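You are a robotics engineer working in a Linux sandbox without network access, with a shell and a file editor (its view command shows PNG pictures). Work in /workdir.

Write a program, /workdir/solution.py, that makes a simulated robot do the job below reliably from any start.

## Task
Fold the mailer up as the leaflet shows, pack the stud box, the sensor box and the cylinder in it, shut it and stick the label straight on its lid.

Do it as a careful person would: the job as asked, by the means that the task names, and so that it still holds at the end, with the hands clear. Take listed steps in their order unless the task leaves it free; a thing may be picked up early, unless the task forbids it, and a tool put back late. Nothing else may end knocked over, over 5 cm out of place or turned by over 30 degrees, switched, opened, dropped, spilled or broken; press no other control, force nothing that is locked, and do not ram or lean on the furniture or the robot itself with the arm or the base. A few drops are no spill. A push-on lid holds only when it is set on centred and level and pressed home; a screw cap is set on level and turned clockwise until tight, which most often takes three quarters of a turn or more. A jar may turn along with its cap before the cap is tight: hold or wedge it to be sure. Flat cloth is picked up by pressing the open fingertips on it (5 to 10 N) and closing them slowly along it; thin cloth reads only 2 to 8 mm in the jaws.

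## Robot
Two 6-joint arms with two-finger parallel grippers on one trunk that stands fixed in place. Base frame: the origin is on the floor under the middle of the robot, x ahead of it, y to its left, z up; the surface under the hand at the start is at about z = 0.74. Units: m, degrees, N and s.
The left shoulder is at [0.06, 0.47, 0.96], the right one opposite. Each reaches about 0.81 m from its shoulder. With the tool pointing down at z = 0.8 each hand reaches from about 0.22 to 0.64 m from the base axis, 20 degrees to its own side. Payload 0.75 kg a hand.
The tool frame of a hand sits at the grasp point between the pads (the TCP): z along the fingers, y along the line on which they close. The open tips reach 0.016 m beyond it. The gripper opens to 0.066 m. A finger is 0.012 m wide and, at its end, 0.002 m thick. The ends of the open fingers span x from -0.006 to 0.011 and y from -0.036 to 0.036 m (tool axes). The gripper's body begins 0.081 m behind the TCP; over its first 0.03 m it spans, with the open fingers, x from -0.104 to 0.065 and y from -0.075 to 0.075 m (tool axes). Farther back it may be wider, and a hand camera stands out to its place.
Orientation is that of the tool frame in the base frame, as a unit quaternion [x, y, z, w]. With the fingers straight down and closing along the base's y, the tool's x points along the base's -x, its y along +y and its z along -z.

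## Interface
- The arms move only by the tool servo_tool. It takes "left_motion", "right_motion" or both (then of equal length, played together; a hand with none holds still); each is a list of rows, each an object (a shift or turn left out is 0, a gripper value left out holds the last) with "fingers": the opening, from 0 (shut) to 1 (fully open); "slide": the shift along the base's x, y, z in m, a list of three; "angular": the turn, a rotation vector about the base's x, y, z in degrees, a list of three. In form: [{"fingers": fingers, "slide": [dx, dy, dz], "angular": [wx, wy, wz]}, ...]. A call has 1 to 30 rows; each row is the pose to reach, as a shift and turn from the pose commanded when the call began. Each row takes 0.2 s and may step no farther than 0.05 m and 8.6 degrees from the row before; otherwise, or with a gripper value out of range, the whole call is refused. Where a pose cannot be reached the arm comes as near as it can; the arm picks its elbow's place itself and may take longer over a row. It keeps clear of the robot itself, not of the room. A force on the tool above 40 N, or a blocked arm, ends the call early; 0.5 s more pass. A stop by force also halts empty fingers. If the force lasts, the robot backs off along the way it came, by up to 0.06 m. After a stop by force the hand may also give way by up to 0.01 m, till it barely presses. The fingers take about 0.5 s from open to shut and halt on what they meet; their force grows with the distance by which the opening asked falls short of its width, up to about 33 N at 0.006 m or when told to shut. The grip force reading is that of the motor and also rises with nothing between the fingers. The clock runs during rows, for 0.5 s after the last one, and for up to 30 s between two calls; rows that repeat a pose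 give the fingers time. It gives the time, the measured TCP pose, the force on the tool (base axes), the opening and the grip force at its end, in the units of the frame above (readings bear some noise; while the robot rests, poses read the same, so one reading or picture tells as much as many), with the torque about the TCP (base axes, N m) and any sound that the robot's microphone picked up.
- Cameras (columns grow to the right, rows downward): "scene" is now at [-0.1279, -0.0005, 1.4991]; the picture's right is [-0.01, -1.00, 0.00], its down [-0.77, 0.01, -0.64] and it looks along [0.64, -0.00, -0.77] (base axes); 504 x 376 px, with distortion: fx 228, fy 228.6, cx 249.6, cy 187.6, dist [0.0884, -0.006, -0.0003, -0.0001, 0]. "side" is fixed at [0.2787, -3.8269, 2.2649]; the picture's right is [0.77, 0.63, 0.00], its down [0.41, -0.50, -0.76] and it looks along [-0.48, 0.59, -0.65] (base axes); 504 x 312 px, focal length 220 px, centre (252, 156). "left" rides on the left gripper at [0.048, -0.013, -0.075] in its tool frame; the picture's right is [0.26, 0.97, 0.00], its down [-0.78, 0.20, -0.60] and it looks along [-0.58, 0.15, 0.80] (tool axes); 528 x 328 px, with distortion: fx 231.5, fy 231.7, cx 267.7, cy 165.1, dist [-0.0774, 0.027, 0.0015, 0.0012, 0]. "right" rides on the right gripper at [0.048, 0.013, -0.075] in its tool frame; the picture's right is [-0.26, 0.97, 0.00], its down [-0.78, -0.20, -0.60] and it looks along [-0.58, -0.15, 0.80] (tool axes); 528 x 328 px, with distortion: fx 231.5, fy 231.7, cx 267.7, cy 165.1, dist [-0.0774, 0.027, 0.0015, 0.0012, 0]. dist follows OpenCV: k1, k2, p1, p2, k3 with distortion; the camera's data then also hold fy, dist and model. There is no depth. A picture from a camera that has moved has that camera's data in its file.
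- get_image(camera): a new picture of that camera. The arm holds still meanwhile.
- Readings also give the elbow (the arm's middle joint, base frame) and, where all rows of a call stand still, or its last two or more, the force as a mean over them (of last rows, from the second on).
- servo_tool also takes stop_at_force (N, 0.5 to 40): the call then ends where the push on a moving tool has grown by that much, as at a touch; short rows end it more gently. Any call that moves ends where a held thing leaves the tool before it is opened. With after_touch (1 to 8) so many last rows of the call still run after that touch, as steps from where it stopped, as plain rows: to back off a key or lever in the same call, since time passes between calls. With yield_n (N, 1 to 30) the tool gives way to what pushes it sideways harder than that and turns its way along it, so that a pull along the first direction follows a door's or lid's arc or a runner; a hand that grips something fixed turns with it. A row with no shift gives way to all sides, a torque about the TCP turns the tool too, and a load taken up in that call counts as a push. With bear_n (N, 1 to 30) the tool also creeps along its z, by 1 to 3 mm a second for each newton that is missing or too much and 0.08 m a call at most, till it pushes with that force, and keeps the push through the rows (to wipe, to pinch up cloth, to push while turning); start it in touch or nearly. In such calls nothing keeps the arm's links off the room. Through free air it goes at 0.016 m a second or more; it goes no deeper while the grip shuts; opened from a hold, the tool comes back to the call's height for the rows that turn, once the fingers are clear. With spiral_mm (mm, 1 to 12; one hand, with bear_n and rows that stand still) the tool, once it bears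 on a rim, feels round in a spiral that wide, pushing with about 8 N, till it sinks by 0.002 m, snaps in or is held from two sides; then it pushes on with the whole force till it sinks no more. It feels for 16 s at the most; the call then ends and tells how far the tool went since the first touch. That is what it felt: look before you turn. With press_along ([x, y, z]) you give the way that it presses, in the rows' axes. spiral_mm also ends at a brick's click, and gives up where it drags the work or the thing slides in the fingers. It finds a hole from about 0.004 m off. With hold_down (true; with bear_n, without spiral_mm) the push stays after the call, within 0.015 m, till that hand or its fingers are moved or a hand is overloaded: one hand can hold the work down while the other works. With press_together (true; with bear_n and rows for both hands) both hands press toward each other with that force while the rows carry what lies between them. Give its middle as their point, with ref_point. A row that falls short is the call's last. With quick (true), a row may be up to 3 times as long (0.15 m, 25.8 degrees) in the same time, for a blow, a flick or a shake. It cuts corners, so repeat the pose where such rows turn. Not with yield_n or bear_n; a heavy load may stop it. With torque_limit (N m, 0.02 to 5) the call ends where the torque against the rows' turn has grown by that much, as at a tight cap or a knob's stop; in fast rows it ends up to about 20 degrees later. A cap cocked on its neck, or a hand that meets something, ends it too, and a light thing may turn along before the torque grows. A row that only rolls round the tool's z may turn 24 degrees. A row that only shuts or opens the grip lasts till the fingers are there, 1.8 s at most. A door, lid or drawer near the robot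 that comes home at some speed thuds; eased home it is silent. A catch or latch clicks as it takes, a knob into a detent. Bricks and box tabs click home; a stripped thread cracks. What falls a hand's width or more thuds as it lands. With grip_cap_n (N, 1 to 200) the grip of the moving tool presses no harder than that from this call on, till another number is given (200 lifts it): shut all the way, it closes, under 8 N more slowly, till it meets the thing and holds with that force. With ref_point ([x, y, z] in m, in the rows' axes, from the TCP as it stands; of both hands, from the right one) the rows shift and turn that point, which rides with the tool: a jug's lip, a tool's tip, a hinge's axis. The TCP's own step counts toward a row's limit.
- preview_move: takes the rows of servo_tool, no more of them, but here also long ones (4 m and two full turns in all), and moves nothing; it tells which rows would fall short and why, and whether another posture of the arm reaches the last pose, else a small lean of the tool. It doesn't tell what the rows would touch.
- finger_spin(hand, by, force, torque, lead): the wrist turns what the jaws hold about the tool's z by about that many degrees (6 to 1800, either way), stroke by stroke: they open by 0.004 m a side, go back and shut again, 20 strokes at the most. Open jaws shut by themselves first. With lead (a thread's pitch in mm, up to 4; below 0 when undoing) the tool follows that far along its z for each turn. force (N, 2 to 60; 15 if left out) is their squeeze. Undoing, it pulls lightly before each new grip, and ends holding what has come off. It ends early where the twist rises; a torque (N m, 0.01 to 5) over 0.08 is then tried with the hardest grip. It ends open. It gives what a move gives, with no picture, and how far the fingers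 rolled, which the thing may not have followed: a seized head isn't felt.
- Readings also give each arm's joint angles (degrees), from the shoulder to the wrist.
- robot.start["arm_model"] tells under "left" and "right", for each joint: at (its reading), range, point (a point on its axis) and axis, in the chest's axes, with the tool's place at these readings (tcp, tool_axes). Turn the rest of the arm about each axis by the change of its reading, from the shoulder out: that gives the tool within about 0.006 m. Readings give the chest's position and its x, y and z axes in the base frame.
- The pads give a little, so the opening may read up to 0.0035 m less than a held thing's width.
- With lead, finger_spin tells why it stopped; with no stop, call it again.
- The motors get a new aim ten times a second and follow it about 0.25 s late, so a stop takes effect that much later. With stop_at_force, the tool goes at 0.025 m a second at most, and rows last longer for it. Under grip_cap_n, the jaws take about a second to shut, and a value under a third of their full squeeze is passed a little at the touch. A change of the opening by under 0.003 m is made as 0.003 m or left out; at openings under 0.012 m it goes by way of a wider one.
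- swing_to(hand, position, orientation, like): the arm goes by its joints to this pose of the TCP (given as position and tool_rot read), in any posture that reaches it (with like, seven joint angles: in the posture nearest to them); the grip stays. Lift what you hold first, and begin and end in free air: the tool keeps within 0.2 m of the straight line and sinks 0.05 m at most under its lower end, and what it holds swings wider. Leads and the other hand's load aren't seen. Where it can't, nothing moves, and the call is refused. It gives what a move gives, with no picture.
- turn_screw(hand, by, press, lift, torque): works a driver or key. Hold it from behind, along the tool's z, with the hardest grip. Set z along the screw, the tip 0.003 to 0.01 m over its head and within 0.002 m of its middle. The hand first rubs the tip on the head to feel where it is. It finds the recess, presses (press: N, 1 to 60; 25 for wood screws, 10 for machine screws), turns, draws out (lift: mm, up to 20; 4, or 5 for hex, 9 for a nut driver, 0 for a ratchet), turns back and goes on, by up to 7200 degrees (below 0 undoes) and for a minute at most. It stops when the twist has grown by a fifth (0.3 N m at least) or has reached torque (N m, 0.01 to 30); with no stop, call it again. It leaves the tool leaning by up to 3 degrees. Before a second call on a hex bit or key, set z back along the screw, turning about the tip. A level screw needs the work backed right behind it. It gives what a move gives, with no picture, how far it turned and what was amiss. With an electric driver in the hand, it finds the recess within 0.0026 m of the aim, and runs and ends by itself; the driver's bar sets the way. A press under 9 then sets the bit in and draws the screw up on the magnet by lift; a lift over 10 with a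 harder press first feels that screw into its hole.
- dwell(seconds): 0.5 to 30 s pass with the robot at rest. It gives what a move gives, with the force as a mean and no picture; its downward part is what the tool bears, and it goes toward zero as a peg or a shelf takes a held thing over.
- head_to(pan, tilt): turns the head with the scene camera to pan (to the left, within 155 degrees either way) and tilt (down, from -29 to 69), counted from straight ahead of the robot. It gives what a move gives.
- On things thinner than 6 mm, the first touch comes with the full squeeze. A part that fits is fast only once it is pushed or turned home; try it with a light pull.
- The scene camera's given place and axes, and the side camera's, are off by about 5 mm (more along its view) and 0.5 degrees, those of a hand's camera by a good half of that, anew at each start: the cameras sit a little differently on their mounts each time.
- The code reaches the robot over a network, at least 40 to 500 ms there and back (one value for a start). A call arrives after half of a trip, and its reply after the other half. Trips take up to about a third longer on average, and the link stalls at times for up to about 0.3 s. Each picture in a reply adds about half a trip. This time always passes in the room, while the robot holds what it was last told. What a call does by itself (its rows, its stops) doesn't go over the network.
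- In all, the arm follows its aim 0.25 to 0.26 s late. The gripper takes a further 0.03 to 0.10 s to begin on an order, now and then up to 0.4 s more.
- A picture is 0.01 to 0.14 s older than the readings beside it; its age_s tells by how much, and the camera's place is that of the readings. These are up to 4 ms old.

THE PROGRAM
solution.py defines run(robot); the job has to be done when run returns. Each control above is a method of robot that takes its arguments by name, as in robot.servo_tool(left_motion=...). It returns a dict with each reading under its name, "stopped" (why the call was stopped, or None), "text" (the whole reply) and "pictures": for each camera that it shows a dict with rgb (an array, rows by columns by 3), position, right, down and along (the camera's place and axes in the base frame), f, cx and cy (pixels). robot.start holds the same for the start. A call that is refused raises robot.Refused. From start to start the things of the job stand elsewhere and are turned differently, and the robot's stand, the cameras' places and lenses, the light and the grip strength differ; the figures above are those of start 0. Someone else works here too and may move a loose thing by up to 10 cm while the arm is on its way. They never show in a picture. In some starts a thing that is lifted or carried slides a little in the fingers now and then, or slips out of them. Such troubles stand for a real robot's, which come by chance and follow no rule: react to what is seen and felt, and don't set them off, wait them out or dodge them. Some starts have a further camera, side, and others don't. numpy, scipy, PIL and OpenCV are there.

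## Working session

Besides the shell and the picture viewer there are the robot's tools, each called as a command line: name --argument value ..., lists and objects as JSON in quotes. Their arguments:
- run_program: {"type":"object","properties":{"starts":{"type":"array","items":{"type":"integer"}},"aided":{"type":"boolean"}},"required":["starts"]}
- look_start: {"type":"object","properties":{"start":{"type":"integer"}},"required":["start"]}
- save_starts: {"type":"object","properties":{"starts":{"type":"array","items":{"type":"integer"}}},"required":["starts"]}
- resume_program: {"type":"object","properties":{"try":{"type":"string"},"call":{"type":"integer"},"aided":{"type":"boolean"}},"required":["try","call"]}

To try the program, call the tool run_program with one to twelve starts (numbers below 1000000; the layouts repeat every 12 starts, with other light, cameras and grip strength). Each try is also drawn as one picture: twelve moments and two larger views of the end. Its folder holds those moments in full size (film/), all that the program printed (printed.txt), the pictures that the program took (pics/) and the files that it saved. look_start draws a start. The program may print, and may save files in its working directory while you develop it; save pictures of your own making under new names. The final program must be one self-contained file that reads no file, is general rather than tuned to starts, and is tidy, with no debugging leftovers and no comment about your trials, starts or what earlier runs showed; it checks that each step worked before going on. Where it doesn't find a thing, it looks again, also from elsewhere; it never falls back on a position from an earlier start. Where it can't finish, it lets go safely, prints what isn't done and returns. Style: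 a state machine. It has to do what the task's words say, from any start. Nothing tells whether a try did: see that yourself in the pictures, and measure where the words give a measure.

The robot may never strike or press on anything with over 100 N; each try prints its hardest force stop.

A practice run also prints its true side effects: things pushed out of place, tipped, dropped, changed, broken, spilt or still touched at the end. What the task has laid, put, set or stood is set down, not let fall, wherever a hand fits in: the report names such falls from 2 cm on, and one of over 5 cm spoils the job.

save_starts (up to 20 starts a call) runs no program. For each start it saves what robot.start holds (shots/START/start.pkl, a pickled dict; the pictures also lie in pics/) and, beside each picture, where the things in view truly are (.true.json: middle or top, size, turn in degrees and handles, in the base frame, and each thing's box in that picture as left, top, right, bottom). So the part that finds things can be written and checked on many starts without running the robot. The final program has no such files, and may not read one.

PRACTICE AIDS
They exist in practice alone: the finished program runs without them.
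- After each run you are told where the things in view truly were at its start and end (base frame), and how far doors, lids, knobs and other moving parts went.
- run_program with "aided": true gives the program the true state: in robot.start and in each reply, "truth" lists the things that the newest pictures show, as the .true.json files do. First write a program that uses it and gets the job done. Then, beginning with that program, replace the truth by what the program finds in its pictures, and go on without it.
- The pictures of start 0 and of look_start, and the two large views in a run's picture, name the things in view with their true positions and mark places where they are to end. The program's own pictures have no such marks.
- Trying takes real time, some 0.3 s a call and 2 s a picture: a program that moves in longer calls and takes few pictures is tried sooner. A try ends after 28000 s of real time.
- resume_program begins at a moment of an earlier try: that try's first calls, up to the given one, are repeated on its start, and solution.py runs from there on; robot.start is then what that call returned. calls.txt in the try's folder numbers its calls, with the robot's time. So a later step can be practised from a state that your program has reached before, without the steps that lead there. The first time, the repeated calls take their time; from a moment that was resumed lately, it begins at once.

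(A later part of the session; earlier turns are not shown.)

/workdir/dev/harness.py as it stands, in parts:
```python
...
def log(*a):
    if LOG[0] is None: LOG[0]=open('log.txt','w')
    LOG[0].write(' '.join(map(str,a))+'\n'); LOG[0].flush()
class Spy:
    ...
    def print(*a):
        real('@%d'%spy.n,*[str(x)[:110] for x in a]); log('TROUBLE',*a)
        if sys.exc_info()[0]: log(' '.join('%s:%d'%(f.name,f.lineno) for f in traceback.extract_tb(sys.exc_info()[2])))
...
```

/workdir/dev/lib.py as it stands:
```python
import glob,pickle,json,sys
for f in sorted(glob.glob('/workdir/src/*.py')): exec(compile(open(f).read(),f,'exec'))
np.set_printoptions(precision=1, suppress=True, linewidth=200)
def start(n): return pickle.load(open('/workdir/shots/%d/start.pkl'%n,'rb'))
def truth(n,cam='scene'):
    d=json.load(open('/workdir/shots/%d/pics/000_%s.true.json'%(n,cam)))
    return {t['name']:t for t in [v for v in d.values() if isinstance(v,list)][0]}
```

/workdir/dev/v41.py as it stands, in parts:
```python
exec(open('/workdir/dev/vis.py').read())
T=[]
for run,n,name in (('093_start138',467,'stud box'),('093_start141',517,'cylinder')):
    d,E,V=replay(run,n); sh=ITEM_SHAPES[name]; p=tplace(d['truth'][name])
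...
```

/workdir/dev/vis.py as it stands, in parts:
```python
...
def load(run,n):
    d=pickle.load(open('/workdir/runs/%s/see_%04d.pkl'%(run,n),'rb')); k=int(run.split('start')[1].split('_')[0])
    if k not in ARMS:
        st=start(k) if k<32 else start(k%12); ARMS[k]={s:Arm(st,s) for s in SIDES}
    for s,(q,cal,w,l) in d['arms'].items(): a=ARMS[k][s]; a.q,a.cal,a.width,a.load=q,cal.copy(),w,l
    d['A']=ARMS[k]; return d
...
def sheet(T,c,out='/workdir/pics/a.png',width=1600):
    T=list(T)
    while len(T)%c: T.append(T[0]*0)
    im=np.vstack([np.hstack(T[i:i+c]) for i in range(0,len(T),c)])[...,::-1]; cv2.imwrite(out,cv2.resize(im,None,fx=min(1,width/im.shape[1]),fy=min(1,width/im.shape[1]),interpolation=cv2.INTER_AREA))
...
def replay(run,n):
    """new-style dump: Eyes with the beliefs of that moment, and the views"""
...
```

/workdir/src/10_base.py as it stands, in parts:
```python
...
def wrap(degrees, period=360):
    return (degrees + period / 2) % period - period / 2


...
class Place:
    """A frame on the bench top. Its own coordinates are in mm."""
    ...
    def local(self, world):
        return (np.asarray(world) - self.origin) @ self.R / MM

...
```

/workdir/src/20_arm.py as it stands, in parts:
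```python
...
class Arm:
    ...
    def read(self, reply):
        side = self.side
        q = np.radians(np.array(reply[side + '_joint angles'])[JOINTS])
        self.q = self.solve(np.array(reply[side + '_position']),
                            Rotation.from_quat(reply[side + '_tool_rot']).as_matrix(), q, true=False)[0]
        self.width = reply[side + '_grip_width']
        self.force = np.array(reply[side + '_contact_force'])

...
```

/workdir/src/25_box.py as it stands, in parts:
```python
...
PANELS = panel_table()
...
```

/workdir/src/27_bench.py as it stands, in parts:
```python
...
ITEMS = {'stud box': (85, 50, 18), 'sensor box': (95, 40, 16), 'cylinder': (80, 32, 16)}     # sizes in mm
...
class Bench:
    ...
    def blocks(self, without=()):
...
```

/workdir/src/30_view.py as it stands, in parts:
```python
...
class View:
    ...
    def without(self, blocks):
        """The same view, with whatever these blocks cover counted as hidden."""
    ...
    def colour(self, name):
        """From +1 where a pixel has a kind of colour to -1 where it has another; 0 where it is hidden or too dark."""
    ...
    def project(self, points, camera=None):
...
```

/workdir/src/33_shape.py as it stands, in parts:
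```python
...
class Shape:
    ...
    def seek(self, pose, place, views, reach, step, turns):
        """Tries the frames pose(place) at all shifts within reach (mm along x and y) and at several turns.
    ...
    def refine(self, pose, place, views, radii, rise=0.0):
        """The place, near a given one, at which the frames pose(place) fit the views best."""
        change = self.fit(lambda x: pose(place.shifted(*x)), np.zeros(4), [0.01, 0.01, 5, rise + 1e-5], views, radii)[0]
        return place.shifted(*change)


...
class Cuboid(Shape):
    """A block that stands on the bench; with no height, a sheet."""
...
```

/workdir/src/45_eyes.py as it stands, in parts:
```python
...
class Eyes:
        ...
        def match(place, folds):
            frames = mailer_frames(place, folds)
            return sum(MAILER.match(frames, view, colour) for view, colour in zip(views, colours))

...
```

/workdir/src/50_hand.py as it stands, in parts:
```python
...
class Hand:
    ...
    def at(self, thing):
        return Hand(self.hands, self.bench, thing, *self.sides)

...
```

```bash
cd /workdir; cat src/60_fold.py; cat dev/harness.py; cat dev/dry.py; cat build.sh dev/a1.py dev/r.sh
```

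```text
# ---------------------------------------------------------------- folding the end walls

AHEAD = np.array([1.0, 0.0])
BACK_FOOT = np.array([56.5, 86, CARD / 2])        # points on the creases of the flat blank
LID_HINGE = np.array([119.5, 100, CARD / 2])
FRONT_FOOT = np.array([-56.5, -52, CARD / 2])


def strut(outward, angles, push, lift):
    """The loads with which a fingertip carries a caught edge round its crease."""
    return np.array([polar(NO_LOAD, outward, -push, a) + polar(NO_LOAD, outward, lift, a + 90) for a in angles])


def lift_lid(hand):
    """Catches the flat lid at its corner and bends it up, so that it stays clear of the bench."""
    edge, outward, axes = np.array([218.5, 101]), unit([163, 58]), rot('z', 30) @ attitude(-90, 9, 12)
    at, angles = pad(axes, outward, 38), range(4, 77, 4)
    hand.lift_edge(edge, outward, axes, 38, [(polar(LID_HINGE, AHEAD, 97, a), rot('y', -0.2 * a) @ axes) for a in angles],
                   strut(AHEAD, angles, 8, 2) - [0, 2.5, 0])
    hand.go(*[(polar(LID_HINGE + [0, y, 0], AHEAD, r, a), rot('y', -15) @ axes) for r, a, y in ((99, 68, 1), (135, 68, 7))],
            at=at, load=[NO_LOAD] * 5)


def lid_axes(angle, steep=65, tilt=0):
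    """Tool axes for a finger on either face of the lid, which stands at an angle to the bench."""
    return rot('y', -angle) @ rot('z', -steep) @ rot('x', tilt) @ pointing([0, -1, 0], [-1, 0, 0])


def at_lid(back, lid, x=204, y=86, lift=0, twist=0, **slant):
    return on_panel('lid', {'back': back, 'lid': lid}, x, y, lift), lid_axes(back + lid - twist, **slant)


def pinch_lid(hand, back, lid):
    """Slips one finger under the lifted lid's corner and takes that corner by its faces."""
    low, raised = {'steep': 35, 'tilt': np.interp(back + lid, [35, 70], [30, 10])}, max(back, 15)
    hand.travel(*at_lid(back, lid, 235, 165, 70, **low), 66)
    hand.go(at_lid(back, lid, 230, 150, 10, **low), at_lid(back, lid, 205, 105, 10, **low),
            at_lid(raised - 7, 67 - raised, 205, 100, 25, steep=45, tilt=15), at_lid(raised, 77 - raised, 203, 86, 15))
    hand.grip(0, rows=5)


def raise_back_wall(hand):
    """Pulls the pinched lid taut and tips it back, so that the wall under it swings up and over."""
    hand.go(*[(polar(BACK_FOOT, AHEAD, radius, angle), lid_axes(slope)) for angle, radius, slope in
              ((62, 148, 72), (66, 162, 60), (69, 162, 48), (72, 159, 42), (76, 152, 40), (82, 140, 42))], speed=60)


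def crease_back_wall(hand):
    """Bends the wall as far as its ears allow, so that it stays nearly upright."""
    hand.go(at_lid(138, -72), speed=80)
    hand.go(at_lid(150, -84), speed=80, load=[0, 0, -10])
    hand.hands.dwell(10)
    hand.go(at_lid(138, -78), speed=80, load=NO_LOAD)
    hand.go(at_lid(120, -68), at_lid(102, -54), at_lid(88, -44), speed=80)
    hand.grip(45)
    hand.go(at_lid(88, -44, 210, 170))


def lift_front_wall(hand):
    """Catches the rim of the flat front wall and bends it up, so that it stays clear of the bench."""
    axes, angles = attitude(-92, -10, 4), range(4, 85, 4)
    at = pad(axes, -AHEAD, 42)
    hand.lift_edge([-119.5, -52], -AHEAD, axes, 42, [(polar(FRONT_FOOT, -AHEAD, 61, a), axes) for a in angles],
                   strut(-AHEAD, angles, 11, 3))
    hand.go(*[(polar(FRONT_FOOT, -AHEAD, r, a), axes) for r, a in ((61, 70), (62, 52), (74, 38), (90, 50))], at=at, load=[NO_LOAD] * 5)


def push_front_wall(hand):
    """Bends the lifted front wall as far as its ears allow, with a fingertip that goes round its crease."""
    def touch(radius, angle):
        axes = attitude(*[np.interp(angle, [20, 100], ends) for ends in ((-90, -70), (-11, -32), (12, 15))])
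        opening = np.interp(angle, [40, 110], [62, 18])
        return polar(FRONT_FOOT - [0, 20, 0], -AHEAD, radius, angle) + axes @ (TIP - pad(axes, -AHEAD, opening)) / MM, axes, opening

    def sweep(*steps, push=0.0):
        hand.sweep(*[touch(*step) for step in steps], speed=80, load=strut(-AHEAD, [a for _, a in steps], 0, push))

    hand.travel(*touch(90, 45))
    sweep((90, 35), (76, 12), (60, 20))
    sweep(*[(55, a) for a in range(30, 135, 12)], push=2.5)
    sweep((55, 138), (55, 146), (55, 151), push=11)
    hand.hands.dwell(10)
    sweep((55, 140), (55, 120), (58, 90), (62, 60), (85, 60), (110, 70))


# ---------------------------------------------------------------- folding the side walls

SIDE_FOOT = np.array([0, 98.2, CARD / 2])
SIDE_RIDGE = np.array([0, 168.1, CARD / 2])


def on_inner_wall(outer, rolled, depth):
    """A point on the far face of the left inner wall, `depth` from its crease; `rolled` is both upper creases' sum."""
    top = min(0.7 * rolled, 90)
    return on_panel('left inner', {'left outer': outer, 'left top': top, 'left inner': rolled - top}, 0, 168.1 + depth, -2)


def fold_ear(hand, end, wall, wall_pushed):
    """Bends an ear far inward with the shut fingers, so that it stays in."""
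    s, name = (1 if end == 'back' else -1), 'left %s ear' % end

    def touch(angle):
        folds = {end: np.interp(angle, [-20, 50, 120], [wall, *wall_pushed]), name: angle}
        return (on_panel(name, folds, s * 90, 135, -5),
                attitude(-90, np.interp(angle, [60, 150], [0, -8 * s]), np.interp(angle, [0, 60], [30 + 5 * s, 35])))

    point, axes = touch(-42)
    hand.travel(point + [0, 35, 30], axes, 0)
    hand.go((point + [0, 22, 0], axes), (point, axes))
    hand.go(*[touch(a) for a in (-20, 0, 20, 40, 60, 75, 90, 105, 120, 130, 140, 152)], speed=80)
    hand.hands.dwell(3)
    point, axes = touch(65)
    hand.go(*[touch(a) for a in (130, 110, 90, 70)], (point + [0, 40, 25], axes), (point + [0, 45, 50], axes))


def astride(lean=0):
    """Tool axes for a finger on either side of a side wall, with the wrist leaning outward and away from the lid."""
    return rot('y', -12) @ attitude(0, 0, lean)


def upright_end_wall(hand, end, wall, ear):
    """Takes an end wall by its folded ear and presses that ear down on the floor, which stands the wall upright."""
    s, name = (1 if end == 'back' else -1), 'left %s ear' % end

    def at_ear(wall, ear, rise=0):
        axes = rot('y', s * (90 - wall) - 13 * (1 + s)) @ DOWN
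        return on_panel(name, {end: wall, name: ear}, s * 88, 128) - rise * axes[:, 2], axes

    hand.travel(*at_ear(wall, ear, 50), 36)
    hand.settle()
    hand.go(at_ear(wall, ear))
    hand.sweep((*at_ear(wall, 90), 0), speed=5)
    hand.grip(0)
    if hand.opening() < 1:
        raise Trouble('the %s ear could not be gripped' % end)
    hand.go(at_ear((wall + 91) / 2, 90), at_ear(91, 90), speed=20, load=[NO_LOAD, [0, 0, -10]])


def lift_inner_wall(hand):
    """Catches the rim of a flat inner wall and bends it up, so that it stays clear of the bench."""
    axes, centre, angles = attitude(0, 0, 11), SIDE_RIDGE - [0, 1.5, 0], range(4, 89, 4)
    at = pad(axes, OUTWARD, 42)
    hand.lift_edge([0, 230], OUTWARD, axes, 42, [(polar(centre, OUTWARD, 60.5, a), axes) for a in angles],
                   strut(OUTWARD, angles, 8, 2))
    hand.go(*[(polar(centre, OUTWARD, r, a), axes) for r, a in ((61, 78), (62, 65), (66, 50), (85, 48))], at=at, load=[NO_LOAD] * 5)


def pinch_inner_wall(hand, angle):
    """Takes the lifted inner wall by its faces."""
    axes, point = astride(25), polar(SIDE_RIDGE, OUTWARD, 35, angle + 6)
    opening = 2 * (polar(SIDE_RIDGE, OUTWARD, 62, angle) - point) @ axes[:, 1] + 18
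    hand.travel(point - 55 * axes[:, 2], axes, opening)
    hand.settle()
    hand.go((point, axes))
    hand.sweep((polar(SIDE_RIDGE, OUTWARD, 35, 65), axes, 0), speed=15)


def crease_side_wall(hand):
    """Stands the side up by the pinched inner wall, then clamps the top strip and bends the crease under it."""
    hand.go(*[(polar(polar(SIDE_FOOT, OUTWARD, 69, a), OUTWARD, 35, 65 + a / 3.6), astride(25 - a / 3.6))
              for a in range(10, 91, 10)], speed=70)
    hand.grip(0, cap=4)
    hand.go(([0, 98, 65], astride()), speed=40, load=[[0, 0, -6]] * 6)
    hand.relax()
    hand.grip(12)
    hand.go(([0, 98, 63.5], astride()), speed=20)
    hand.settle()
    hand.grip(0)
    hand.go(*[(polar(SIDE_FOOT, OUTWARD, 63, a), astride(lean)) for a, lean in
              ((75, -3), (60, -6), (45, -9), (30, -12), (12, -15), (30, -12), (45, -9), (60, -6), (75, -3), (88, 0),
               (70, 5), (50, 10))], speed=70)
    hand.grip(44)
    hand.back_off(85)


def rolling(outer, rolled, depth, lean, opening=None):
    """One fingertip on the inner wall's far face; unless an opening is given, the other one backs the outer wall."""
    axes, inner, face = astride(lean), on_inner_wall(outer, rolled, depth), polar(NO_LOAD, OUTWARD, 1, outer - 90)
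    opening = (4.5 - (inner - SIDE_FOOT) @ face) / (axes[:, 1] @ face) if opening is None else opening
    return inner + axes[:, 1] * opening / 2, axes, opening


def raise_side_wall(hand, outer, rolled):
    """Pushes a creased side up against the ears, and its top strip over them."""
    steps = ((45, 50, 16, 30, 20), (60, 54, 15, 30, 24), (75, 58, 14, 30, 30), (88, 64, 13, 30, 34), (90, 80, 13, 30, 32))
    if rolled > 75:
        steps = ((outer, rolled, 24, 60, 50), (outer, rolled, 24, 60), (outer / 2 + 45, rolled, 20, 46))
    point, axes, opening = rolling(*steps[0])
    hand.travel(point + [0, 45, 60], axes, opening)
    hand.go((point + [0, 40, 0], axes))
    hand.sweep(*[rolling(*step) for step in steps], rolling(90, max(rolled, 95), 13, 30))


def ease_back_wall(hand):
    """Lets the held back wall lean out a little, so that the top strip can pass down inside it."""
    hand.relax()
    turn = rot('y', 5.5)
    hand.go((BACK_FOOT + turn @ (hand.where() - BACK_FOOT), turn @ hand.axes()), speed=10)


def roll_side_wall(hand):
    """Pushes the inner wall over and down, close to its crease so that the top strip turns as well."""
    hand.sweep(*[rolling(90, *step) for step in ((120, 14, 28), (135, 16, 22), (145, 26, 12), (150, 42, 0))], speed=30)


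def squeeze_side_wall(hand):
    """Squeezes the double wall low down, which brings its tabs over their slots."""
    hand.sweep(([0, 83, 17], astride(), 36), speed=30)
    hand.sweep(([0, 95, 17], astride(), 0), speed=12)


def wipe_side_wall(hand):
    """Strokes the lightly held double wall downward, which draws its tabs into their slots."""
    hand.grip(30)
    hand.go(([0, 95, 28], astride()))
    hand.settle()
    hand.grip(0, rows=5)
    hand.grip(0, cap=6)
    hand.go(([0, 95, 8], astride()), speed=20, load=[0, 0, -10])
    hand.relax()


def leave_side_wall(hand):
    hand.grip(30)
    hand.go(([0, 95, 85], astride()))


def seat_side_wall(hand, force=15):
    """From above the double wall: presses on its top, with the fingertips across it."""
    axes = attitude(-90, 0, -2)
    hand.go(([0, 93, 82], axes), opening=20)
    hand.settle()
    hand.go(([0, 93, 66], axes), speed=30)
    hand.press([0, 0, -force])
    hand.let_go([0, 0, 40])


def hold_side_wall(hand):
    """Takes a double wall by its faces."""
    hand.travel([0, 95, 100], astride(), 34)
    hand.go(([0, 95, 36], astride()))
    hand.settle()
    hand.grip(0, rows=5)


# ================= development harness
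import pickle, os, sys, time, traceback
np.set_printoptions(precision=1, suppress=True, linewidth=200)
TRUE={'back wall':'back','front wall':'front','lid':'lid','tuck flap':'flap','outer wall':'outer','wall top':'top','inner wall':'inner','lid wing':'wing'}
def short(n): return ''.join(w[0] for w in n.split()).capitalize() if ' ' in n else n[:2]
LOG=[None]
def log(*a):
    if LOG[0] is None: LOG[0]=open('log.txt','w')
    LOG[0].write(' '.join(map(str,a))+'\n'); LOG[0].flush()
class Spy:
    def __init__(s,robot,n=0): s.r=robot; s.start=robot.start; s.Refused=robot.Refused; s.n=n; s.truth={}; s.fresh={}; s.note(robot.start); s.t=0
    def note(s,r):
        if 'truth' in r:
            s.fresh={t['name']:dict(t,n=s.n) for t in r['truth']}; s.truth.update(s.fresh)
        s.t=r.get('time_s',getattr(s,'t',0))
    def __getattr__(s,k):
        f=getattr(s.r,k)
        def g(**kw):
            s.n+=1; r=f(**kw); s.note(r)
            if k=='get_image': c=kw['camera']; PICS.append((c,{k:(np.asarray(v,np.uint8) if k=='rgb' else v) for k,v in r['pictures'][c].items()},{h:(a.q,a.width) for h,a in JOB[0].hands.arms.items()}))
            if 'text' in r:
                for l in r['text'].split('\n'):
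                    if not l.startswith(('left_','right_','chest','head','time','taken','truth')) and 'allow a turn' not in l and 'would fall short' not in l: log('   [%d] %s'%(s.n,l[:170]))
            return r
        return g
OFF=[0,0]
def tplace(t,turn=0): return Place(t['centre'][0]+OFF[0],t['centre'][1]+OFF[1],wrap(t['yaw']+turn))
def tc(t): return np.array(t['centre'])+[*OFF,0]
def tfolds(truth):
    o={}
    for n,t in truth.items():
        if 'now' in t and n.startswith('mailer '):
            n=n[7:]; p=''
            if n.startswith(('left','right')): p,n=n.split(' ',1); p+=' '
            o[p+TRUE.get(n,n)]=t['now']
    return o
LAST={}
def tell(job,tag=''):
    H=job.hands; spy=H.robot; place=job.mailer.place; s=''
    if place is None: return log(spy.n,tag)
    m=spy.fresh.get('mailer')
    if m: s='m(%.0f,%.0f,%.0f,a%.0f,t%.0f)'%(*place.local(tc(m)),wrap(m['yaw']+90-place.angle),m['tilt'])
    f=tfolds(spy.truth); ch={k:v for k,v in f.items() if abs(v-LAST.get(k,0))>=2}; LAST.update(ch)
    log('%d %s'%(spy.n,tag),s,' '.join('%s=%.0f'%(short(k),v) for k,v in sorted(ch.items())),'|',
          ' '.join('%s(%.0f,%.0f,%.0f)e(%.0f,%.0f,%.0f)f(%.0f,%.0f,%.0f)w%.0f'%(h[0],*place.local(H[h].tip()),*(H[h].miss()@place.R*1000),*(H[h].force@place.R),H[h].width*1000) for h in MOVED))
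MOVED=[]
PICS=[]
def dump(job,tag,extra=None):
    b=job.bench; spy=job.hands.robot
    P=lambda p:p and (p.x,p.y,p.angle,p.rise)
    pickle.dump(dict(tag=tag,n=spy.n,views=list(PICS),truth=dict(spy.truth),mailer=P(b.mailer.place),folds=dict(b.folds),label=P(b.label.place),locked=set(b.locked),
        items={k:P(v.place) for k,v in b.items.items()},arms={h:(a.q,a.cal,a.width,a.load) for h,a in job.hands.arms.items()},extra=extra,bal=job.eyes.balances,se=job.eyes.scene_error),open('see_%04d.pkl'%spy.n,'wb')); PICS.clear()
def spy_eyes(job):
    spy=job.hands.robot; E=job.eyes
    def vs(p,name,turn=0):
        t=spy.truth.get(name)
        if not p or not t: return '%s'%p
        return '%s true(%.0f,%.0f,%.0f,a%.1f,t%.0f)%s'%(p,*p.local(tc(t)),wrap(t['yaw']+turn-p.angle,180),t['tilt'],'' if t.get('n',0)>spy.n-8 else ' stale')
    def hook(name,after):
        f=getattr(E,name)
        def g(*a,**k):
            r=f(*a,**k); after(r,*a,**k); return r
        setattr(E,name,g)
    def cal(r,views):
        p=job.mailer.place
        if 'mailer' in spy.truth: t=spy.truth['mailer']; OFF[:]=p.x-t['centre'][0],p.y-t['centre'][1]
        log('  cal',vs(p,'mailer',90),'off',np.array(OFF)*1000,*[np.degrees(job.hands[h].cal[:6]) for h in SIDES]); dump(job,'cal')
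    def item(r,name,views,*a,**k):
        log('  item',spy.n,name,len(views),vs(r,name))
        if PICS: dump(job,'item',name)
    def label(r,views,*a,**k):
        log('  label',spy.n,[v.name for v in views],vs(r,'label',90),r and '%.0f'%(r.rise*1000)); dump(job,'label')
    hook('calibrate',cal); hook('find_item',item); hook('find_label',label)
    hook('find_held_label',lambda r,v,a,g:(log('  heldlabel',spy.n,r and a.relative(r),vs(a,'label',90)),dump(job,'heldlabel',((a.x,a.y,a.angle,a.rise),g))))
    hook('find_blank',lambda r,v:log('  blank',vs(r,'mailer',90)))
    hook('find_held',lambda r,n,s,g:(log('  held',n,r),dump(job,'helditem',(n,g))))
    see=E.see_mailer
    def see_mailer(changed):
        b=job.bench; before=(b.mailer.place,dict(b.folds))
        try: see(changed)
        finally:
            after=(b.mailer.place,dict(b.folds)); b.mailer.place=before[0]; b.folds.update(before[1]); dump(job,'mailer',changed); b.mailer.place=after[0]; b.folds.update(after[1])
        tf=tfolds({k:v for k,v in spy.truth.items() if v.get('n',0)>=spy.n-4}); f=dict(b.folds); MOVED[:]=[]
        for s in SIDES:
            if s+' top' in tf and s+' inner' in tf: tf[s+' inner']+=tf[s+' top']-f[s+' top']; tf[s+' top']=f[s+' top']
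        tell(job,'SEE %s '%b.mailer.place+' '.join('%s%s:%.0f'%('!'*bool(abs(f[n]-tf.get(n,f[n]))>8),short(n),f[n])+('/%.0f'%tf[n] if abs(f[n]-tf.get(n,f[n]))>3 else '') for n in f if n in changed and (len(changed)<9 or abs(f[n])>5) or abs(f[n]-tf.get(n,f[n]))>8)+' ;')
    E.see_mailer=see_mailer
def freeze(o):
    if isinstance(o,(Place,Thing,Arm,Bench,LabelGrasp)): return ('@',type(o).__name__,freeze(vars(o)))
    if isinstance(o,dict): return {k:freeze(v) for k,v in o.items()}
    if isinstance(o,(list,tuple)): return type(o)(freeze(v) for v in o)
    return o
def thaw(o):
    if isinstance(o,tuple) and len(o)==3 and isinstance(o[0],str) and o[0]=='@':
        x=object.__new__(globals()[o[1]]); vars(x).update(thaw(o[2])); return x
    if isinstance(o,dict): return {k:thaw(v) for k,v in o.items()}
    if isinstance(o,(list,tuple)): return type(o)(thaw(v) for v in o)
    return o
def save(job,state):
    keep={k:v for k,v in vars(job).items() if k not in('hands','bench','eyes','mailer','folds','left','right','both')}
    eyes={k:v for k,v in vars(job.eyes).items() if k in('balances','scene_error')}
    pickle.dump(freeze(dict(state=state,n=job.hands.robot.n,arms=job.hands.arms,bench=job.bench,keep=keep,eyes=eyes,clicks=job.hands.clicks,off=OFF,truth=job.hands.robot.truth,sig=sig(job.hands.reply))),open('ck_%04d.pkl'%job.hands.robot.n,'wb'))
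def sig(r): return tuple(r['left_position'])+tuple(r['right_position'])
JOB=[None]
def make(robot):
    """a job, from the checkpoint that matches the moment if there is one"""
    import glob
    job=JOB[0]=Job(Spy(robot)); state='survey'
    if robot.start.get('time_s',1)>0.5 and RESUME:
        fs=['/workdir/runs/%s/ck_%04d.pkl'%r for r in RESUME]
        for f in [min(fs,key=lambda f:np.abs(np.subtract(pickle.load(open(f,'rb'))['sig'],sig(robot.start))).sum())]:
            log('resumed',f); d=thaw(pickle.load(open(f,'rb'))); state=d['state']; job.hands.robot.n=d['n']; job.hands.clicks=d['clicks']; OFF[:]=d.get('off',[0,0])
            job.hands.robot.truth={**d['truth'],**job.hands.robot.truth}
            for h in SIDES: vars(job.hands[h]).update(vars(d['arms'][h]))
            b=d['bench']; job.mailer.place=b.mailer.place; job.folds.update(b.folds)
            vars(job.bench).update({k:v for k,v in vars(b).items() if k not in('mailer','folds')}); vars(job).update(d['keep']); vars(job.eyes).update(d['eyes']); job.visits=collections.Counter(job.visits); job.troubles=collections.Counter()
    spy_eyes(job)
    play=Hands.play
    def played(self,plans,*a,**k):
        MOVED[:]=list(plans); who=[f.name for f in traceback.extract_stack()[:-1] if f.name not in('play','played','stay','<lambda>','go','move','shift')][-2:]
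        w=''
        if job.mailer.place:
            B=job.bench.blocks(['bench','label',*PANELS])
            for h,plan in plans.items():
                g=gaps(*self[h].spheres(plan,self[h].width),B).min((0,1))
                w+=''.join(' !%s:%s %.0f'%(h[0],n,x*1000) for n,x in zip(B,g) if x<-.004 and not (n in ITEMS and ('item' in ''.join(who) or 'room' in ''.join(who) or 'pack' in ''.join(who))))
        try: play(self,plans,*a,**k)
        finally:
            if self.stops: MOVED[:]=SIDES
            if w or 'settle' not in who: tell(job,'.'.join(who)+w)
    Hands.play=played
    return job,state
RESUME=None
def drive(job,state,stop='done',begin=None,most=6):
    global print
    state=begin or state; path=[]; t0=time.time(); real=print; spy=job.hands.robot
    def print(*a):
        real('@%d'%spy.n,*[str(x)[:110] for x in a]); log('TROUBLE',*a)
        if sys.exc_info()[0]: log(' '.join('%s:%d'%(f.name,f.lineno) for f in traceback.extract_tb(sys.exc_info()[2])))
    try:
        while state not in('done',stop):
            save(job,state); log('=== %s call %d t=%.0f'%(state,spy.n,spy.t)); path.append('%s@%d'%(state,spy.n))
            if sum(job.troubles.values())>most: raise Trouble('enough')
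            state=job.step(state)
        save(job,state); path.append('%s@%d'%(state,spy.n))
    except Exception as e:
        log(traceback.format_exc()); path.append('FAIL@%d %r'%(spy.n,e))
        for c in ('scene','left','right'): spy.get_image(camera=c)
    real(' '.join(path[-3:]),'t=%.0f real=%.0f'%(spy.t,time.time()-t0))
"""dry run of the states: reach, deck and hand-hand gaps, with no robot"""
exec(open('/workdir/dev/lib.py').read())
import traceback,collections
class R:
    def __init__(s,n): s.start=start(n)
class Eyes:
    def __init__(s,h,b): s.h,s.b=h,b
    def shoot(s,n): return None
    def calibrate(s,v): pass
    def see_mailer(s,c): pass
    def posed(s,p): pass
    def find_blank(s,v): t=CTX['truth']['mailer']; return Place(*t['centre'][:2],t['yaw']+90)
    def find_label(s,v,around=None,reach=0,*a): return None if reach==8 else around or Place(*LABELS[CTX['n']%12],.075)
    def find_held_label(s,v,a,g): return a
    def find_held(s,*a): return 0,0
    def find_item(s,n,v,around=None):
        if around: return around
        t=next(truth(k,c)[n] for k in range(CTX['n']%12,32,12) for c in('scene','left','right') if n in truth(k,c)); return Place(*t['centre'][:2],wrap(t['yaw'],180))
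MAILER.refine=lambda f,p,*a:p
R.Refused=KeyboardInterrupt
WARN=collections.defaultdict(list); CTX={}
def who(): return '.'.join([f.name for f in traceback.extract_stack()[:-2] if f.name not in('play','stay','<lambda>','go','move','shift','trace','sweep','travel','travel_to')][-2:])
def width():
    for f in traceback.walk_stack(None):
        if f[0].f_code.co_name=='take_item': return ITEMS[f[0].f_locals['name']][1]*MM
        if f[0].f_code.co_name=='take_label': return 0.0005
    return .005
def fplay(self,plans,fingers=None,loads=None,**o):
    b=CTX['job'].bench; B=b.blocks(['bench','label',*PANELS,*ITEMS]); n=max(map(len,plans.values())); S={}
    for h in SIDES:
        a=self[h]; plan=np.array(plans.get(h,[a.q])); plan=plan[(np.arange(n)*len(plan))//n]
        if fingers and h in fingers: a.width=max(np.atleast_1d(fingers[h])[-1],width())
        S[h]=a.spheres(plan,a.width)
        if h in plans:
            g=gaps(*S[h],B).min((0,1))
            for k,x in zip(B,g):
                if x<.006: WARN[(who(),h,k)].append(x*1000)
            m=np.degrees(np.minimum(plan-a.limits[:,0],a.limits[:,1]-plan).min(0)); 
            if m.min()<8: WARN[(who(),h,'joint%d'%m.argmin())].append(m.min())
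            if np.degrees(plan[:,2].min())<30: WARN[(who(),h,'elbow')].append(np.degrees(plan[:,2].min()))
            if np.degrees(np.abs(plan[:,4]).min())<10: WARN[(who(),h,'wrist0')].append(np.degrees(np.abs(plan[:,4]).min()))
            a.q=a.goal=plan[-1].copy()
    g=(np.linalg.norm(S['left'][0][:,:,None]-S['right'][0][:,None],axis=-1)-S['left'][1][:,None]-S['right'][1]).min()
    if g<.012: WARN[(who(),'both','gap')].append(g*1000)
    self.clicks+=1; CTX['t']+=.2*n+1
def fallows(self,side,qs):
    P=Place(0,0,0); return gaps(*self[side].spheres(np.array(qs)-self[side].cal[:6],.026),dict(a=block(P,((-300,142),(-900,900),(0,160))),b=block(P,((0,168),(-550,-390),(0,160))))).min()>0
Hands.allows=fallows; Hands.play=fplay; Hands.dwell=lambda s,t:None
def make(n,rng,at):
    job=Job(R(n)); CTX.update(job=job,t=0,n=n,truth=truth(n))
    for h in SIDES:
        a=job.hands[h]; a.cal[:6]=np.radians(rng.uniform(-1,1,6)*[1,1,1,4,4,4]); a.q=a.goal=a.reach(*rest_pose(h))
    job.bench.feeder=job.bench.label.place=Place(*LABELS[n%12],.075)
    job.mailer.place=at(job).shifted(*rng.uniform(-1,1,3)*[.008,.016,4]); return job
def lab(n):
    for k in range(n,32,12):
        for c in('scene','right'):
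            t=truth(k,c).get('label')
            if t: return (*t['centre'][:2],wrap(t['yaw']+90))
LABELS=[lab(n) for n in range(12)]
def dry(states,at,folds={},N=24,pre=None):
    WARN.clear(); fails=collections.Counter()
    for i in range(N):
        job=make(i%12,np.random.default_rng(i),at); job.folds.update(folds)
        if pre: pre(job,i)
        try:
            for s in states: getattr(job,s)()
        except Trouble as e:
            fails[(' '.join('%s:%d'%(f.name,f.lineno) for f in traceback.extract_tb(e.__traceback__)[1:4]),str(e)[:28])]+=1
    print(states,'t=%.0f'%CTX['t'])
    for k,v in fails.items(): print('  FAIL',v,k)
    for k,v in WARN.items(): print('  ',*k,'n=%d min %.0f'%(len(v),min(v)))
ENDS=dict(back=72,lid=-48,front=78)
if __name__=='__main__':
    A=sys.argv[1:]
    if 'b' in A: dry(['back_wall'],lambda j:j.station(.315,.06))
    if 'f' in A: dry(['front_wall'],lambda j:j.station(.405,.06),dict(back=72,lid=-48))
    if 's' in A: dry(['right_ears','left_side','left_lock','right_side','right_lock'],lambda j:j.station(.405,.06),ENDS)
    BOX={**ENDS,'back':90,'front':90,**{s+' '+p:90 for s in SIDES for p in('outer','top','inner','front ear','back ear')}}
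    if 'c' in A: dry(['flap','wings','shut','label'],lambda j:Place(.355,.08,0),BOX)
    if 'all' in A:
        Hands.settle=lambda *a,**k:None
        for n in map(int,A[1:]):
            job=make(n,np.random.default_rng(n),lambda j:Place(0,0,0)); job.mailer.place=None; state='survey'; P=[]
            while state!='done': P.append(state); state=job.step(state)
            print(n,len(P),'t=%.0f'%CTX['t'])
        for k,v in WARN.items():
            if min(v)<0: print('  ',*k,'n=%d min %.0f'%(len(v),min(v)))
#!/bin/bash
cd /workdir; cat src/*.py dev/harness.py "$1" > solution.py && python3 -c "import ast;ast.parse(open('solution.py').read())"
def run(robot):
    drive(*make(robot))
#!/bin/bash
# r.sh "drive args" try:call ...   builds solution.py for resuming
cd /workdir; A=$1; shift; echo -n "RESUME=[" > dev/a0.py; for r in "$@"; do echo -n "('${r%:*}',${r#*:})," >> dev/a0.py; done; echo "]" >> dev/a0.py
echo -e "def run(robot):\n    drive(*make(robot)$A)" >> dev/a0.py; ./build.sh dev/a0.py
```

```bash
cd /workdir; ls runs/093_start140 | grep -v -E "^(see|ck)_" ; for s in 133 140 141 143; do echo "== $s"; grep -n -B2 -A2 "left the tool" runs/093_start$s/log.txt | grep -v "^--" | awk 'length>0' | grep -E -A1 -B2 "TROUBLE" | cut -c1-220; done; cat dev/vis.py
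```

```text
calls.txt
film
film.png
log.txt
pics
printed.txt
solution.py
== 133
349:   [458] stopped in row 7 (left hand): the held thing left the tool; the commanded pose is now the measured one
350-458 step.pack m(2,0,1,a-0,t0)  | l(91,274,40)e(-0,0,0)f(0,0,-0)w7 r(12,-239,153)e(0,0,0)f(1,1,0)w66
351:TROUBLE pack: a move was cut short (stopped in row 7 (left hand): the held thing left the tool; the commanded pose is now the measured one)
352-step:2280 pack:2110 go:1113 play:1103 played:2423 play:317 send:355
== 140
354:   [482] stopped in row 5 (left hand): the held thing left the tool; the commanded pose is now the measured one
355-482 step.pack m(2,-0,1,a-1,t0)  | l(69,333,39)e(-0,0,0)f(0,-0,-1)w0 r(6,-238,157)e(-0,0,-0)f(1,0,-1)w66
356:TROUBLE pack: a move was cut short (stopped in row 5 (left hand): the held thing left the tool; the commanded pose is now the measured one)
357-step:2280 pack:2110 go:1113 play:1103 played:2423 play:317 send:355
== 141
393:   [500] stopped in row 16 (left hand): the held thing left the tool; the commanded pose is now the measured one
394-500 step.pack m(0,0,1,a-1,t0)  | l(-7,160,49)e(0,0,0)f(-2,1,-1)w0 r(16,-234,145)e(0,-0,-0)f(-0,0,0)w66
395:TROUBLE pack: a move was cut short (stopped in row 16 (left hand): the held thing left the tool; the commanded pose is now the measured one)
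396-step:2280 pack:2110 go:1113 play:1103 played:2423 play:317 send:355
== 143
35:   [46] stopped in row 8 (left hand): the held thing left the tool; the commanded pose is now the measured one
36-46 set_aside.set_down m(0,0,1,a0,t0)  | l(4,436,17)e(0,0,0)f(1,2,3)w32 r(-59,-477,235)e(-0,0,0)f(1,-0,1)w66
37:TROUBLE make room: a move was cut short (stopped in row 8 (left hand): the held thing left the tool; the commanded pose is now the measured one)
38-step:2280 make_room:1990 set_aside:1955 set_down:1938 go:1113 play:1103 played:2423 play:317 send:355
exec(open('/workdir/dev/lib.py').read())
TRUE={'back wall':'back','front wall':'front','lid':'lid','tuck flap':'flap','outer wall':'outer','wall top':'top','inner wall':'inner','lid wing':'wing'}
def short(n): return ''.join(w[0] for w in n.split()).capitalize() if ' ' in n else n[:2]
def tfolds(truth,since=-1):
    o={}
    for n,t in truth.items():
        if 'now' in t and n.startswith('mailer ') and t.get('n',1e9)>=since:
            n=n[7:]; p=''
            if n.startswith(('left','right')): p,n=n.split(' ',1); p+=' '
            o[p+TRUE.get(n,n)]=t['now']
    return o
def tplace(t,turn=0): return Place(*t['centre'][:2],wrap(t['yaw']+turn))
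ARMS={}
def load(run,n):
    d=pickle.load(open('/workdir/runs/%s/see_%04d.pkl'%(run,n),'rb')); k=int(run.split('start')[1].split('_')[0])
    if k not in ARMS:
        st=start(k) if k<32 else start(k%12); ARMS[k]={s:Arm(st,s) for s in SIDES}
    for s,(q,cal,w,l) in d['arms'].items(): a=ARMS[k][s]; a.q,a.cal,a.width,a.load=q,cal.copy(),w,l
    d['A']=ARMS[k]; return d
def sees(run,tag=None):
    for f in sorted(glob.glob('/workdir/runs/%s/see_*.pkl'%run)):
        d=load(run,int(f[-8:-4]))
        if tag is None or d['tag'] in tag.split(): yield d
def draw(view,shape=None,frames=None,camera=None,S=2,crop=None):
    im=np.clip(view.rgb*1.3,0,255)*(0.45+0.55*view.clear[...,None]); im[...,1]+=25*(1-view.clear); c=camera or view.camera
    if view.name=='scene':
        S=S*3; m=view.project(frames[1].mean(0) if crop is None else crop,c); o=np.clip(m-[88,60],0,[504-176,376-110]).astype(int); im=im[o[1]:o[1]+110,o[0]:o[0]+176]
    else: o=np.zeros(2)
    im=cv2.resize(im.astype(np.uint8),None,fx=S,fy=S,interpolation=cv2.INTER_CUBIC)[:328*S//(3 if view.name=='scene' else 1)].copy()
    if shape:
        pl,p,_,_,out=shape.rim(frames,view,c)
        for (u,v),k in zip((view.project(shape.placed(frames,pl,p),c)-o+.5)*S-.5,out):
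            if abs(u)+abs(v)<1e4: cv2.circle(im,(int(u*16),int(v*16)),20,(0,255,0) if k else (255,0,255),-1,cv2.LINE_AA,4)
    return im if view.name=='scene' else im[::-1,::-1]
def sheet(T,c,out='/workdir/pics/a.png',width=1600):
    T=list(T)
    while len(T)%c: T.append(T[0]*0)
    im=np.vstack([np.hstack(T[i:i+c]) for i in range(0,len(T),c)])[...,::-1]; cv2.imwrite(out,cv2.resize(im,None,fx=min(1,width/im.shape[1]),fy=min(1,width/im.shape[1]),interpolation=cv2.INTER_AREA))
class Fake:
    """plays recorded pictures to Eyes"""
    def __init__(s): s.robot=s
    def set(s,d,cals=None):
        s.arms=d['A']; s.P={c:p for c,p,_ in d['views']}
        for k in SIDES: s.arms[k].cal=np.zeros(15) if cals is None else cals[k].copy()
    def get_image(s,camera): return {'pictures':{camera:s.P[camera]}}
def eyes_for(run):
    cals,se,bal,off=pickle.load(open('/workdir/dev/cals.pkl','rb'))[run]; H=Fake(); E=Eyes(H,Bench()); E.balances,E.scene_error=bal,se; return H,E,cals,off
def replay(run,n):
    """new-style dump: Eyes with the beliefs of that moment, and the views"""
    d=load(run,n); H=Fake(); H.arms=d['A']; E=Eyes(H,Bench()); B=E.bench; E.balances,E.scene_error=d['bal'],d['se']; P=lambda p:p and Place(*p)
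    B.mailer.place=P(d['mailer']); B.folds.update(d['folds']); B.label.place=B.feeder=P(d['label']); B.locked=d['locked']
    for k,v in d['items'].items(): B.items[k].place=P(v)
    V=[]
    for c,p,arms in d['views']:
        for h,(q,w) in arms.items(): H.arms[h].q,H.arms[h].width=q,w
        H.P={c:p}; V.append(E.shoot(c))
    H.P={c:p for c,p,_ in d['views']}
    return d,E,V
def grey(a,view): 
    im=np.repeat(((a+1)*127).astype(np.uint8)[...,None],3,2); return im if view.name=='scene' else im[::-1,::-1]
```

```bash
cd /workdir; cat > dev/v42.py <<'E'
exec(open('/workdir/dev/lib.py').read())
import glob,pickle
for s in range(133,144):
    out=[];last=None
    for f in sorted(glob.glob('runs/093_start%d/see_*.pkl'%s)):
        d=pickle.load(open(f,'rb')); T=d['truth']
        if 'sensor box' in T and 'mailer' in T and T['sensor box'].get('n',0)==T['mailer'].get('n',-1):
            m=T['mailer']; P=Place(*m['centre'][:2],m['yaw']+90); l=P.local(T['sensor box']['centre'])
            if abs(l[1])<90 and abs(l[0])<40:
                v=(round(l[0],1),round(l[1]))
                if last is None or abs(v[0]-last[0])>.4: out.append('%d:%.1f,%d'%(d['n'],*v)); last=v
    st=[l.split()[1]+'@'+l.split()[-2] for l in open('runs/093_start%d/log.txt'%s) if l.startswith('===') and l.split()[1] in('flap','wings','shut','take')]
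    print(s,' '.join(out),'|',' '.join(st[:4]))
E
python3 dev/v42.py
```

```text
133 490:1.9,49 496:4.8,53 566:3.0,53 578:3.8,53 590:-0.3,52 | flap@547 wings@566 shut@590 take@609
134 501:2.9,50 548:0.1,50 560:1.1,50 572:-2.0,50 | flap@529 wings@548 shut@572 take@591
135 470:2.8,48 476:4.9,51 515:3.9,52 527:1.9,52 539:0.8,51 558:0.0,52 | flap@496 wings@515 shut@539 take@558
136 470:0.7,48 478:3.8,52 529:2.8,52 572:1.9,52 | flap@529 wings@548 shut@572 take@591
137 496:1.0,51 504:2.0,54 524:3.0,54 543:1.1,54 567:-0.9,54 | flap@524 wings@543 shut@567 take@586
138 573:-1.1,50 579:1.9,51 617:0.0,51 641:-1.3,50 661:-1.9,50 | flap@598 wings@617 shut@641 take@661
139 448:2.7,48 453:1.8,51 492:-0.1,51 504:-2.3,50 516:-5.3,48 | flap@473 wings@492 shut@516 flap@546
140 465:-0.1,49 541:-2.1,53 553:-3.2,52 565:-5.5,51 | flap@522 wings@541 shut@565 flap@597
141 478:4.0,48 | 
142 599:3.0,49 607:4.0,53 649:3.0,54 673:1.9,53 | flap@630 wings@649 shut@673 take@692
143 513:0.9,49 520:1.9,52 560:0.0,52 584:-2.1,53 | flap@541 wings@560 shut@584 take@603
```

```bash
cd /workdir; cat > dev/v43.py <<'E'
exec(open('/workdir/dev/vis.py').read())
import time
def shp(name,size): return Cuboid('orange' if name=='sensor box' else 'plain',*size)
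SH={(n,k):shp(n,s if k==0 else (s[0],s[2],s[1])) for n,s in ITEMS.items() for k in (0,1)}
rows=[]
for run in sorted(glob.glob('runs/093_start*')):
    run=run[5:]
    for f in sorted(glob.glob('runs/%s/see_*.pkl'%run)):
        d=pickle.load(open(f,'rb'))
        if d['tag']!='item' or len(d['views'])<3: continue
        d,E,V=replay(run,d['n']); V=[v for v in V if v.name!='scene'][-3:]
        if V[0].name!='left': continue
        s=''
        for name in ('sensor box','stud box','cylinder'):
            t=d['truth'].get(name)
            if not t or t['centre'][1]<.19: continue
            for n2 in ITEMS: 
                if n2==name: E.bench.items[n2].place=None
            others=E.bench.blocks(without=[name,'bench','deck',*PANELS]); W=[v.without(others.values()) for v in V]; r=[]
            for k in (0,1):
                shape=SH[name,k]
                s0,ar=shape.seek(shape.at,Place(.42,.26,0),W,(216,344),8,np.arange(-90,90,15))
                share,place,view=max(((*shape.seek(shape.at,ar,[v],(24,24),4,np.arange(-24,25,6)),v) for v in W),key=lambda f:f[0])
                place=shape.refine(shape.at,place,[view],(6,4,2,2))
                m=sum(shape.match(shape.at(place),v,v.colour(shape.colour)) for v in W)
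                r.append((s0,share,m,place))
                s+=' %s%d %.2f %.2f m%.0f e%.0f a%.0f;'%(name[:2],k,s0,share,m,np.linalg.norm(place.local(t['centre'])[:2]),wrap(t['yaw']-place.angle,180))
            E.bench.items[name].place=r[0][3]
            s+=' t%.0f |'%t['tilt']
        print(run[-3:],d['n'],s)
E
python3 dev/v43.py
```

```text
132 35  se0 0.80 0.76 m113 e6 a-0; se1 0.22 0.24 m-3 e13 a9; t0 | st0 0.71 0.65 m90 e8 a-1; st1 0.52 0.25 m-4 e21 a-1; t0 | cy0 0.80 0.83 m49 e9 a-1; cy1 0.41 0.40 m22 e12 a-2; t0 |
133 35  se0 0.76 0.79 m101 e6 a-0; se1 0.67 0.72 m46 e6 a0; t0 | st0 0.69 0.73 m63 e6 a0; st1 0.47 0.36 m11 e232 a27; t0 | cy0 0.58 0.49 m9 e7 a1; cy1 0.51 0.73 m28 e5 a0; t0 |
133 475  se0 0.83 0.74 m58 e5 a-0; se1 0.74 0.56 m25 e9 a-1; t0 | cy0 0.62 0.44 m7 e8 a1; cy1 0.51 0.74 m27 e5 a1; t0 |
134 35  se0 0.00 0.00 m-0 e506 a24; se1 0.00 0.00 m0 e502 a24; t0 | st0 0.60 0.75 m51 e3 a1; st1 0.27 0.23 m3 e8 a-15; t0 | cy0 0.60 0.51 m18 e2 a0; cy1 0.60 0.68 m53 e4 a2; t0 |
135 35  se0 0.75 0.76 m85 e1 a-0; se1 0.67 0.81 m66 e6 a0; t0 | st0 0.73 0.45 m21 e2 a0; st1 0.54 0.34 m18 e7 a0; t0 | cy0 0.62 0.46 m8 e3 a-0; cy1 0.64 0.26 m-9 e1 a-4; t0 |
136 35  se0 0.74 0.73 m44 e7 a-0; se1 0.35 0.09 m19 e15 a-0; t0 | st0 0.73 0.70 m46 e8 a-0; st1 0.38 0.48 m2 e10 a-0; t0 | cy0 0.68 0.63 m35 e10 a1; cy1 0.47 0.54 m4 e6 a1; t0 |
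136 509  cy0 0.75 0.76 m56 e5 a0; cy1 0.41 0.14 m4 e12 a-1; t0 |
137 35  se0 0.62 0.66 m19 e11 a-2; se1 0.51 0.47 m18 e9 a-1; t0 | st0 0.71 0.73 m72 e11 a-1; st1 0.16 0.40 m-22 e33 a6; t0 | cy0 0.46 0.53 m-1 e12 a-10; cy1 0.21 0.32 m-10 e453 a39; t0 |
138 35  se0 0.78 0.75 m51 e7 a-0; se1 0.50 0.35 m-9 e6 a-12; t0 | st0 0.52 0.64 m34 e7 a1; st1 0.41 0.51 m21 e20 a-2; t0 | cy0 0.38 0.32 m7 e6 a0; cy1 0.38 0.25 m-1 e7 a-1; t0 |
138 467  se0 0.81 0.75 m52 e7 a-0; se1 0.42 0.33 m-4 e6 a-13; t0 | st0 0.25 0.31 m-11 e12 a67; st1 0.36 0.20 m-8 e176 a-31; t0 | cy0 0.64 0.72 m35 e7 a-0; cy1 0.50 0.34 m10 e10 a-2; t0 |
138 489  se0 0.78 0.75 m55 e7 a-0; se1 0.47 0.35 m-5 e4 a2; t0 | st0 0.25 0.33 m-17 e12 a67; st1 0.41 0.13 m-21 e186 a-32; t0 | cy0 0.62 0.69 m27 e6 a1; cy1 0.49 0.34 m18 e10 a-7; t0 |
138 511  se0 0.80 0.75 m54 e8 a-0; se1 0.45 0.32 m1 e5 a-12; t0 | st0 0.30 0.28 m12 e21 a-90; st1 0.38 0.14 m-3 e177 a-30; t0 | cy0 0.65 0.68 m30 e7 a-0; cy1 0.51 0.36 m9 e10 a-0; t0 |
139 35  se0 0.89 0.77 m75 e10 a1; se1 0.31 0.26 m15 e8 a1; t0 | st0 0.72 0.61 m63 e7 a1; st1 0.37 0.32 m10 e15 a0; t0 | cy0 0.64 0.62 m26 e9 a2; cy1 0.61 0.42 m21 e2 a-0; t0 |
140 35  se0 0.38 0.66 m33 e7 a-2; se1 0.25 0.22 m-4 e14 a-2; t0 | st0 0.53 0.63 m30 e6 a-2; st1 0.52 0.53 m-4 e201 a-84; t0 | cy0 0.44 0.71 m26 e8 a1; cy1 0.42 0.51 m15 e11 a0; t0 |
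140 499  cy0 0.60 0.73 m34 e9 a0; cy1 0.48 0.40 m-4 e27 a7; t0 |
141 35  se0 0.66 0.72 m43 e8 a-0; se1 0.42 0.49 m-10 e11 a18; t0 | st0 0.75 0.77 m66 e8 a-1; st1 0.43 0.56 m-26 e29 a1; t0 | cy0 0.68 0.44 m7 e2 a0; cy1 0.66 0.62 m24 e8 a-1; t0 |
141 449  se0 0.71 0.79 m58 e8 a-1; se1 0.26 0.12 m1 e19 a-2; t0 | cy0 0.62 0.40 m-19 e2 a-3; cy1 0.59 0.54 m28 e8 a-1; t0 |
141 517  cy0 0.14 0.22 m-30 e10 a1; cy1 0.28 0.34 m4 e9 a-1; t90 |
141 544  cy0 0.13 0.16 m-31 e10 a0; cy1 0.28 0.31 m3 e9 a-0; t90 |
141 571  cy0 0.12 0.13 m-40 e10 a1; cy1 0.26 0.22 m-5 e9 a-1; t90 |
141 598  cy0 0.13 0.29 m-27 e11 a-1; cy1 0.24 0.39 m5 e9 a-0; t90 |
142 35  se0 0.86 0.82 m132 e5 a-0; se1 0.44 0.43 m-6 e22 a-5; t0 | st0 0.67 0.65 m77 e3 a0; st1 0.42 0.59 m-25 e122 a-86; t0 | cy0 0.55 0.68 m42 e5 a-1; cy1 0.45 0.53 m22 e8 a-1; t0 |
143 35  se0 0.30 0.56 m29 e1 a0; se1 0.30 0.22 m-52 e16 a0; t0 | st0 0.54 0.73 m49 e2 a-0; st1 0.31 0.50 m-14 e198 a18; t0 | cy0 0.77 0.60 m28 e2 a-2; cy1 0.59 0.57 m18 e8 a-1; t0 |
143 85  se0 0.26 0.57 m32 e1 a-0; se1 0.30 0.20 m-62 e13 a0; t0 | st0 0.52 0.66 m22 e3 a0; st1 0.35 0.38 m18 e9 a4; t0 | cy0 0.78 0.60 m7 e3 a-3; cy1 0.55 0.59 m16 e7 a-0; t0 |
143 130  se0 0.65 0.68 m52 e2 a-0; se1 0.24 0.27 m22 e12 a0; t0 | st0 0.54 0.69 m23 e3 a-0; st1 0.34 0.55 m-39 e229 a8; t0 | cy0 0.75 0.71 m95 e1 a-1; cy1 0.53 0.28 m-33 e24 a-10; t0 |
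```

```bash
cd /workdir; cat > dev/v44.py <<'E'
exec(open('/workdir/dev/vis.py').read())
T=[]
for run,n in (('093_start133',35),('093_start141',449),('093_start141',517),('093_start137',35)):
    d,E,V=replay(run,n); V=[v for v in V if v.name=='left'][-3:]
    c=np.array(d['truth']['cylinder']['centre'])
    a=[];b=[]
    for v in V:
        u=v.project(c[None])[0]; M=np.float32([[-2,0,130+2*u[0]],[0,-2,100+2*u[1]]])
        a.append(cv2.warpAffine(np.clip(v.rgb*1.3,0,255).astype(np.uint8),M,(260,200)))
        b.append(cv2.warpAffine(np.repeat(((v.colour('plain')+1)*127).astype(np.uint8)[...,None],3,2),M,(260,200)))
    T+=a+b
sheet(T,6)
E
python3 dev/v44.py
```

```text
(no output)
```

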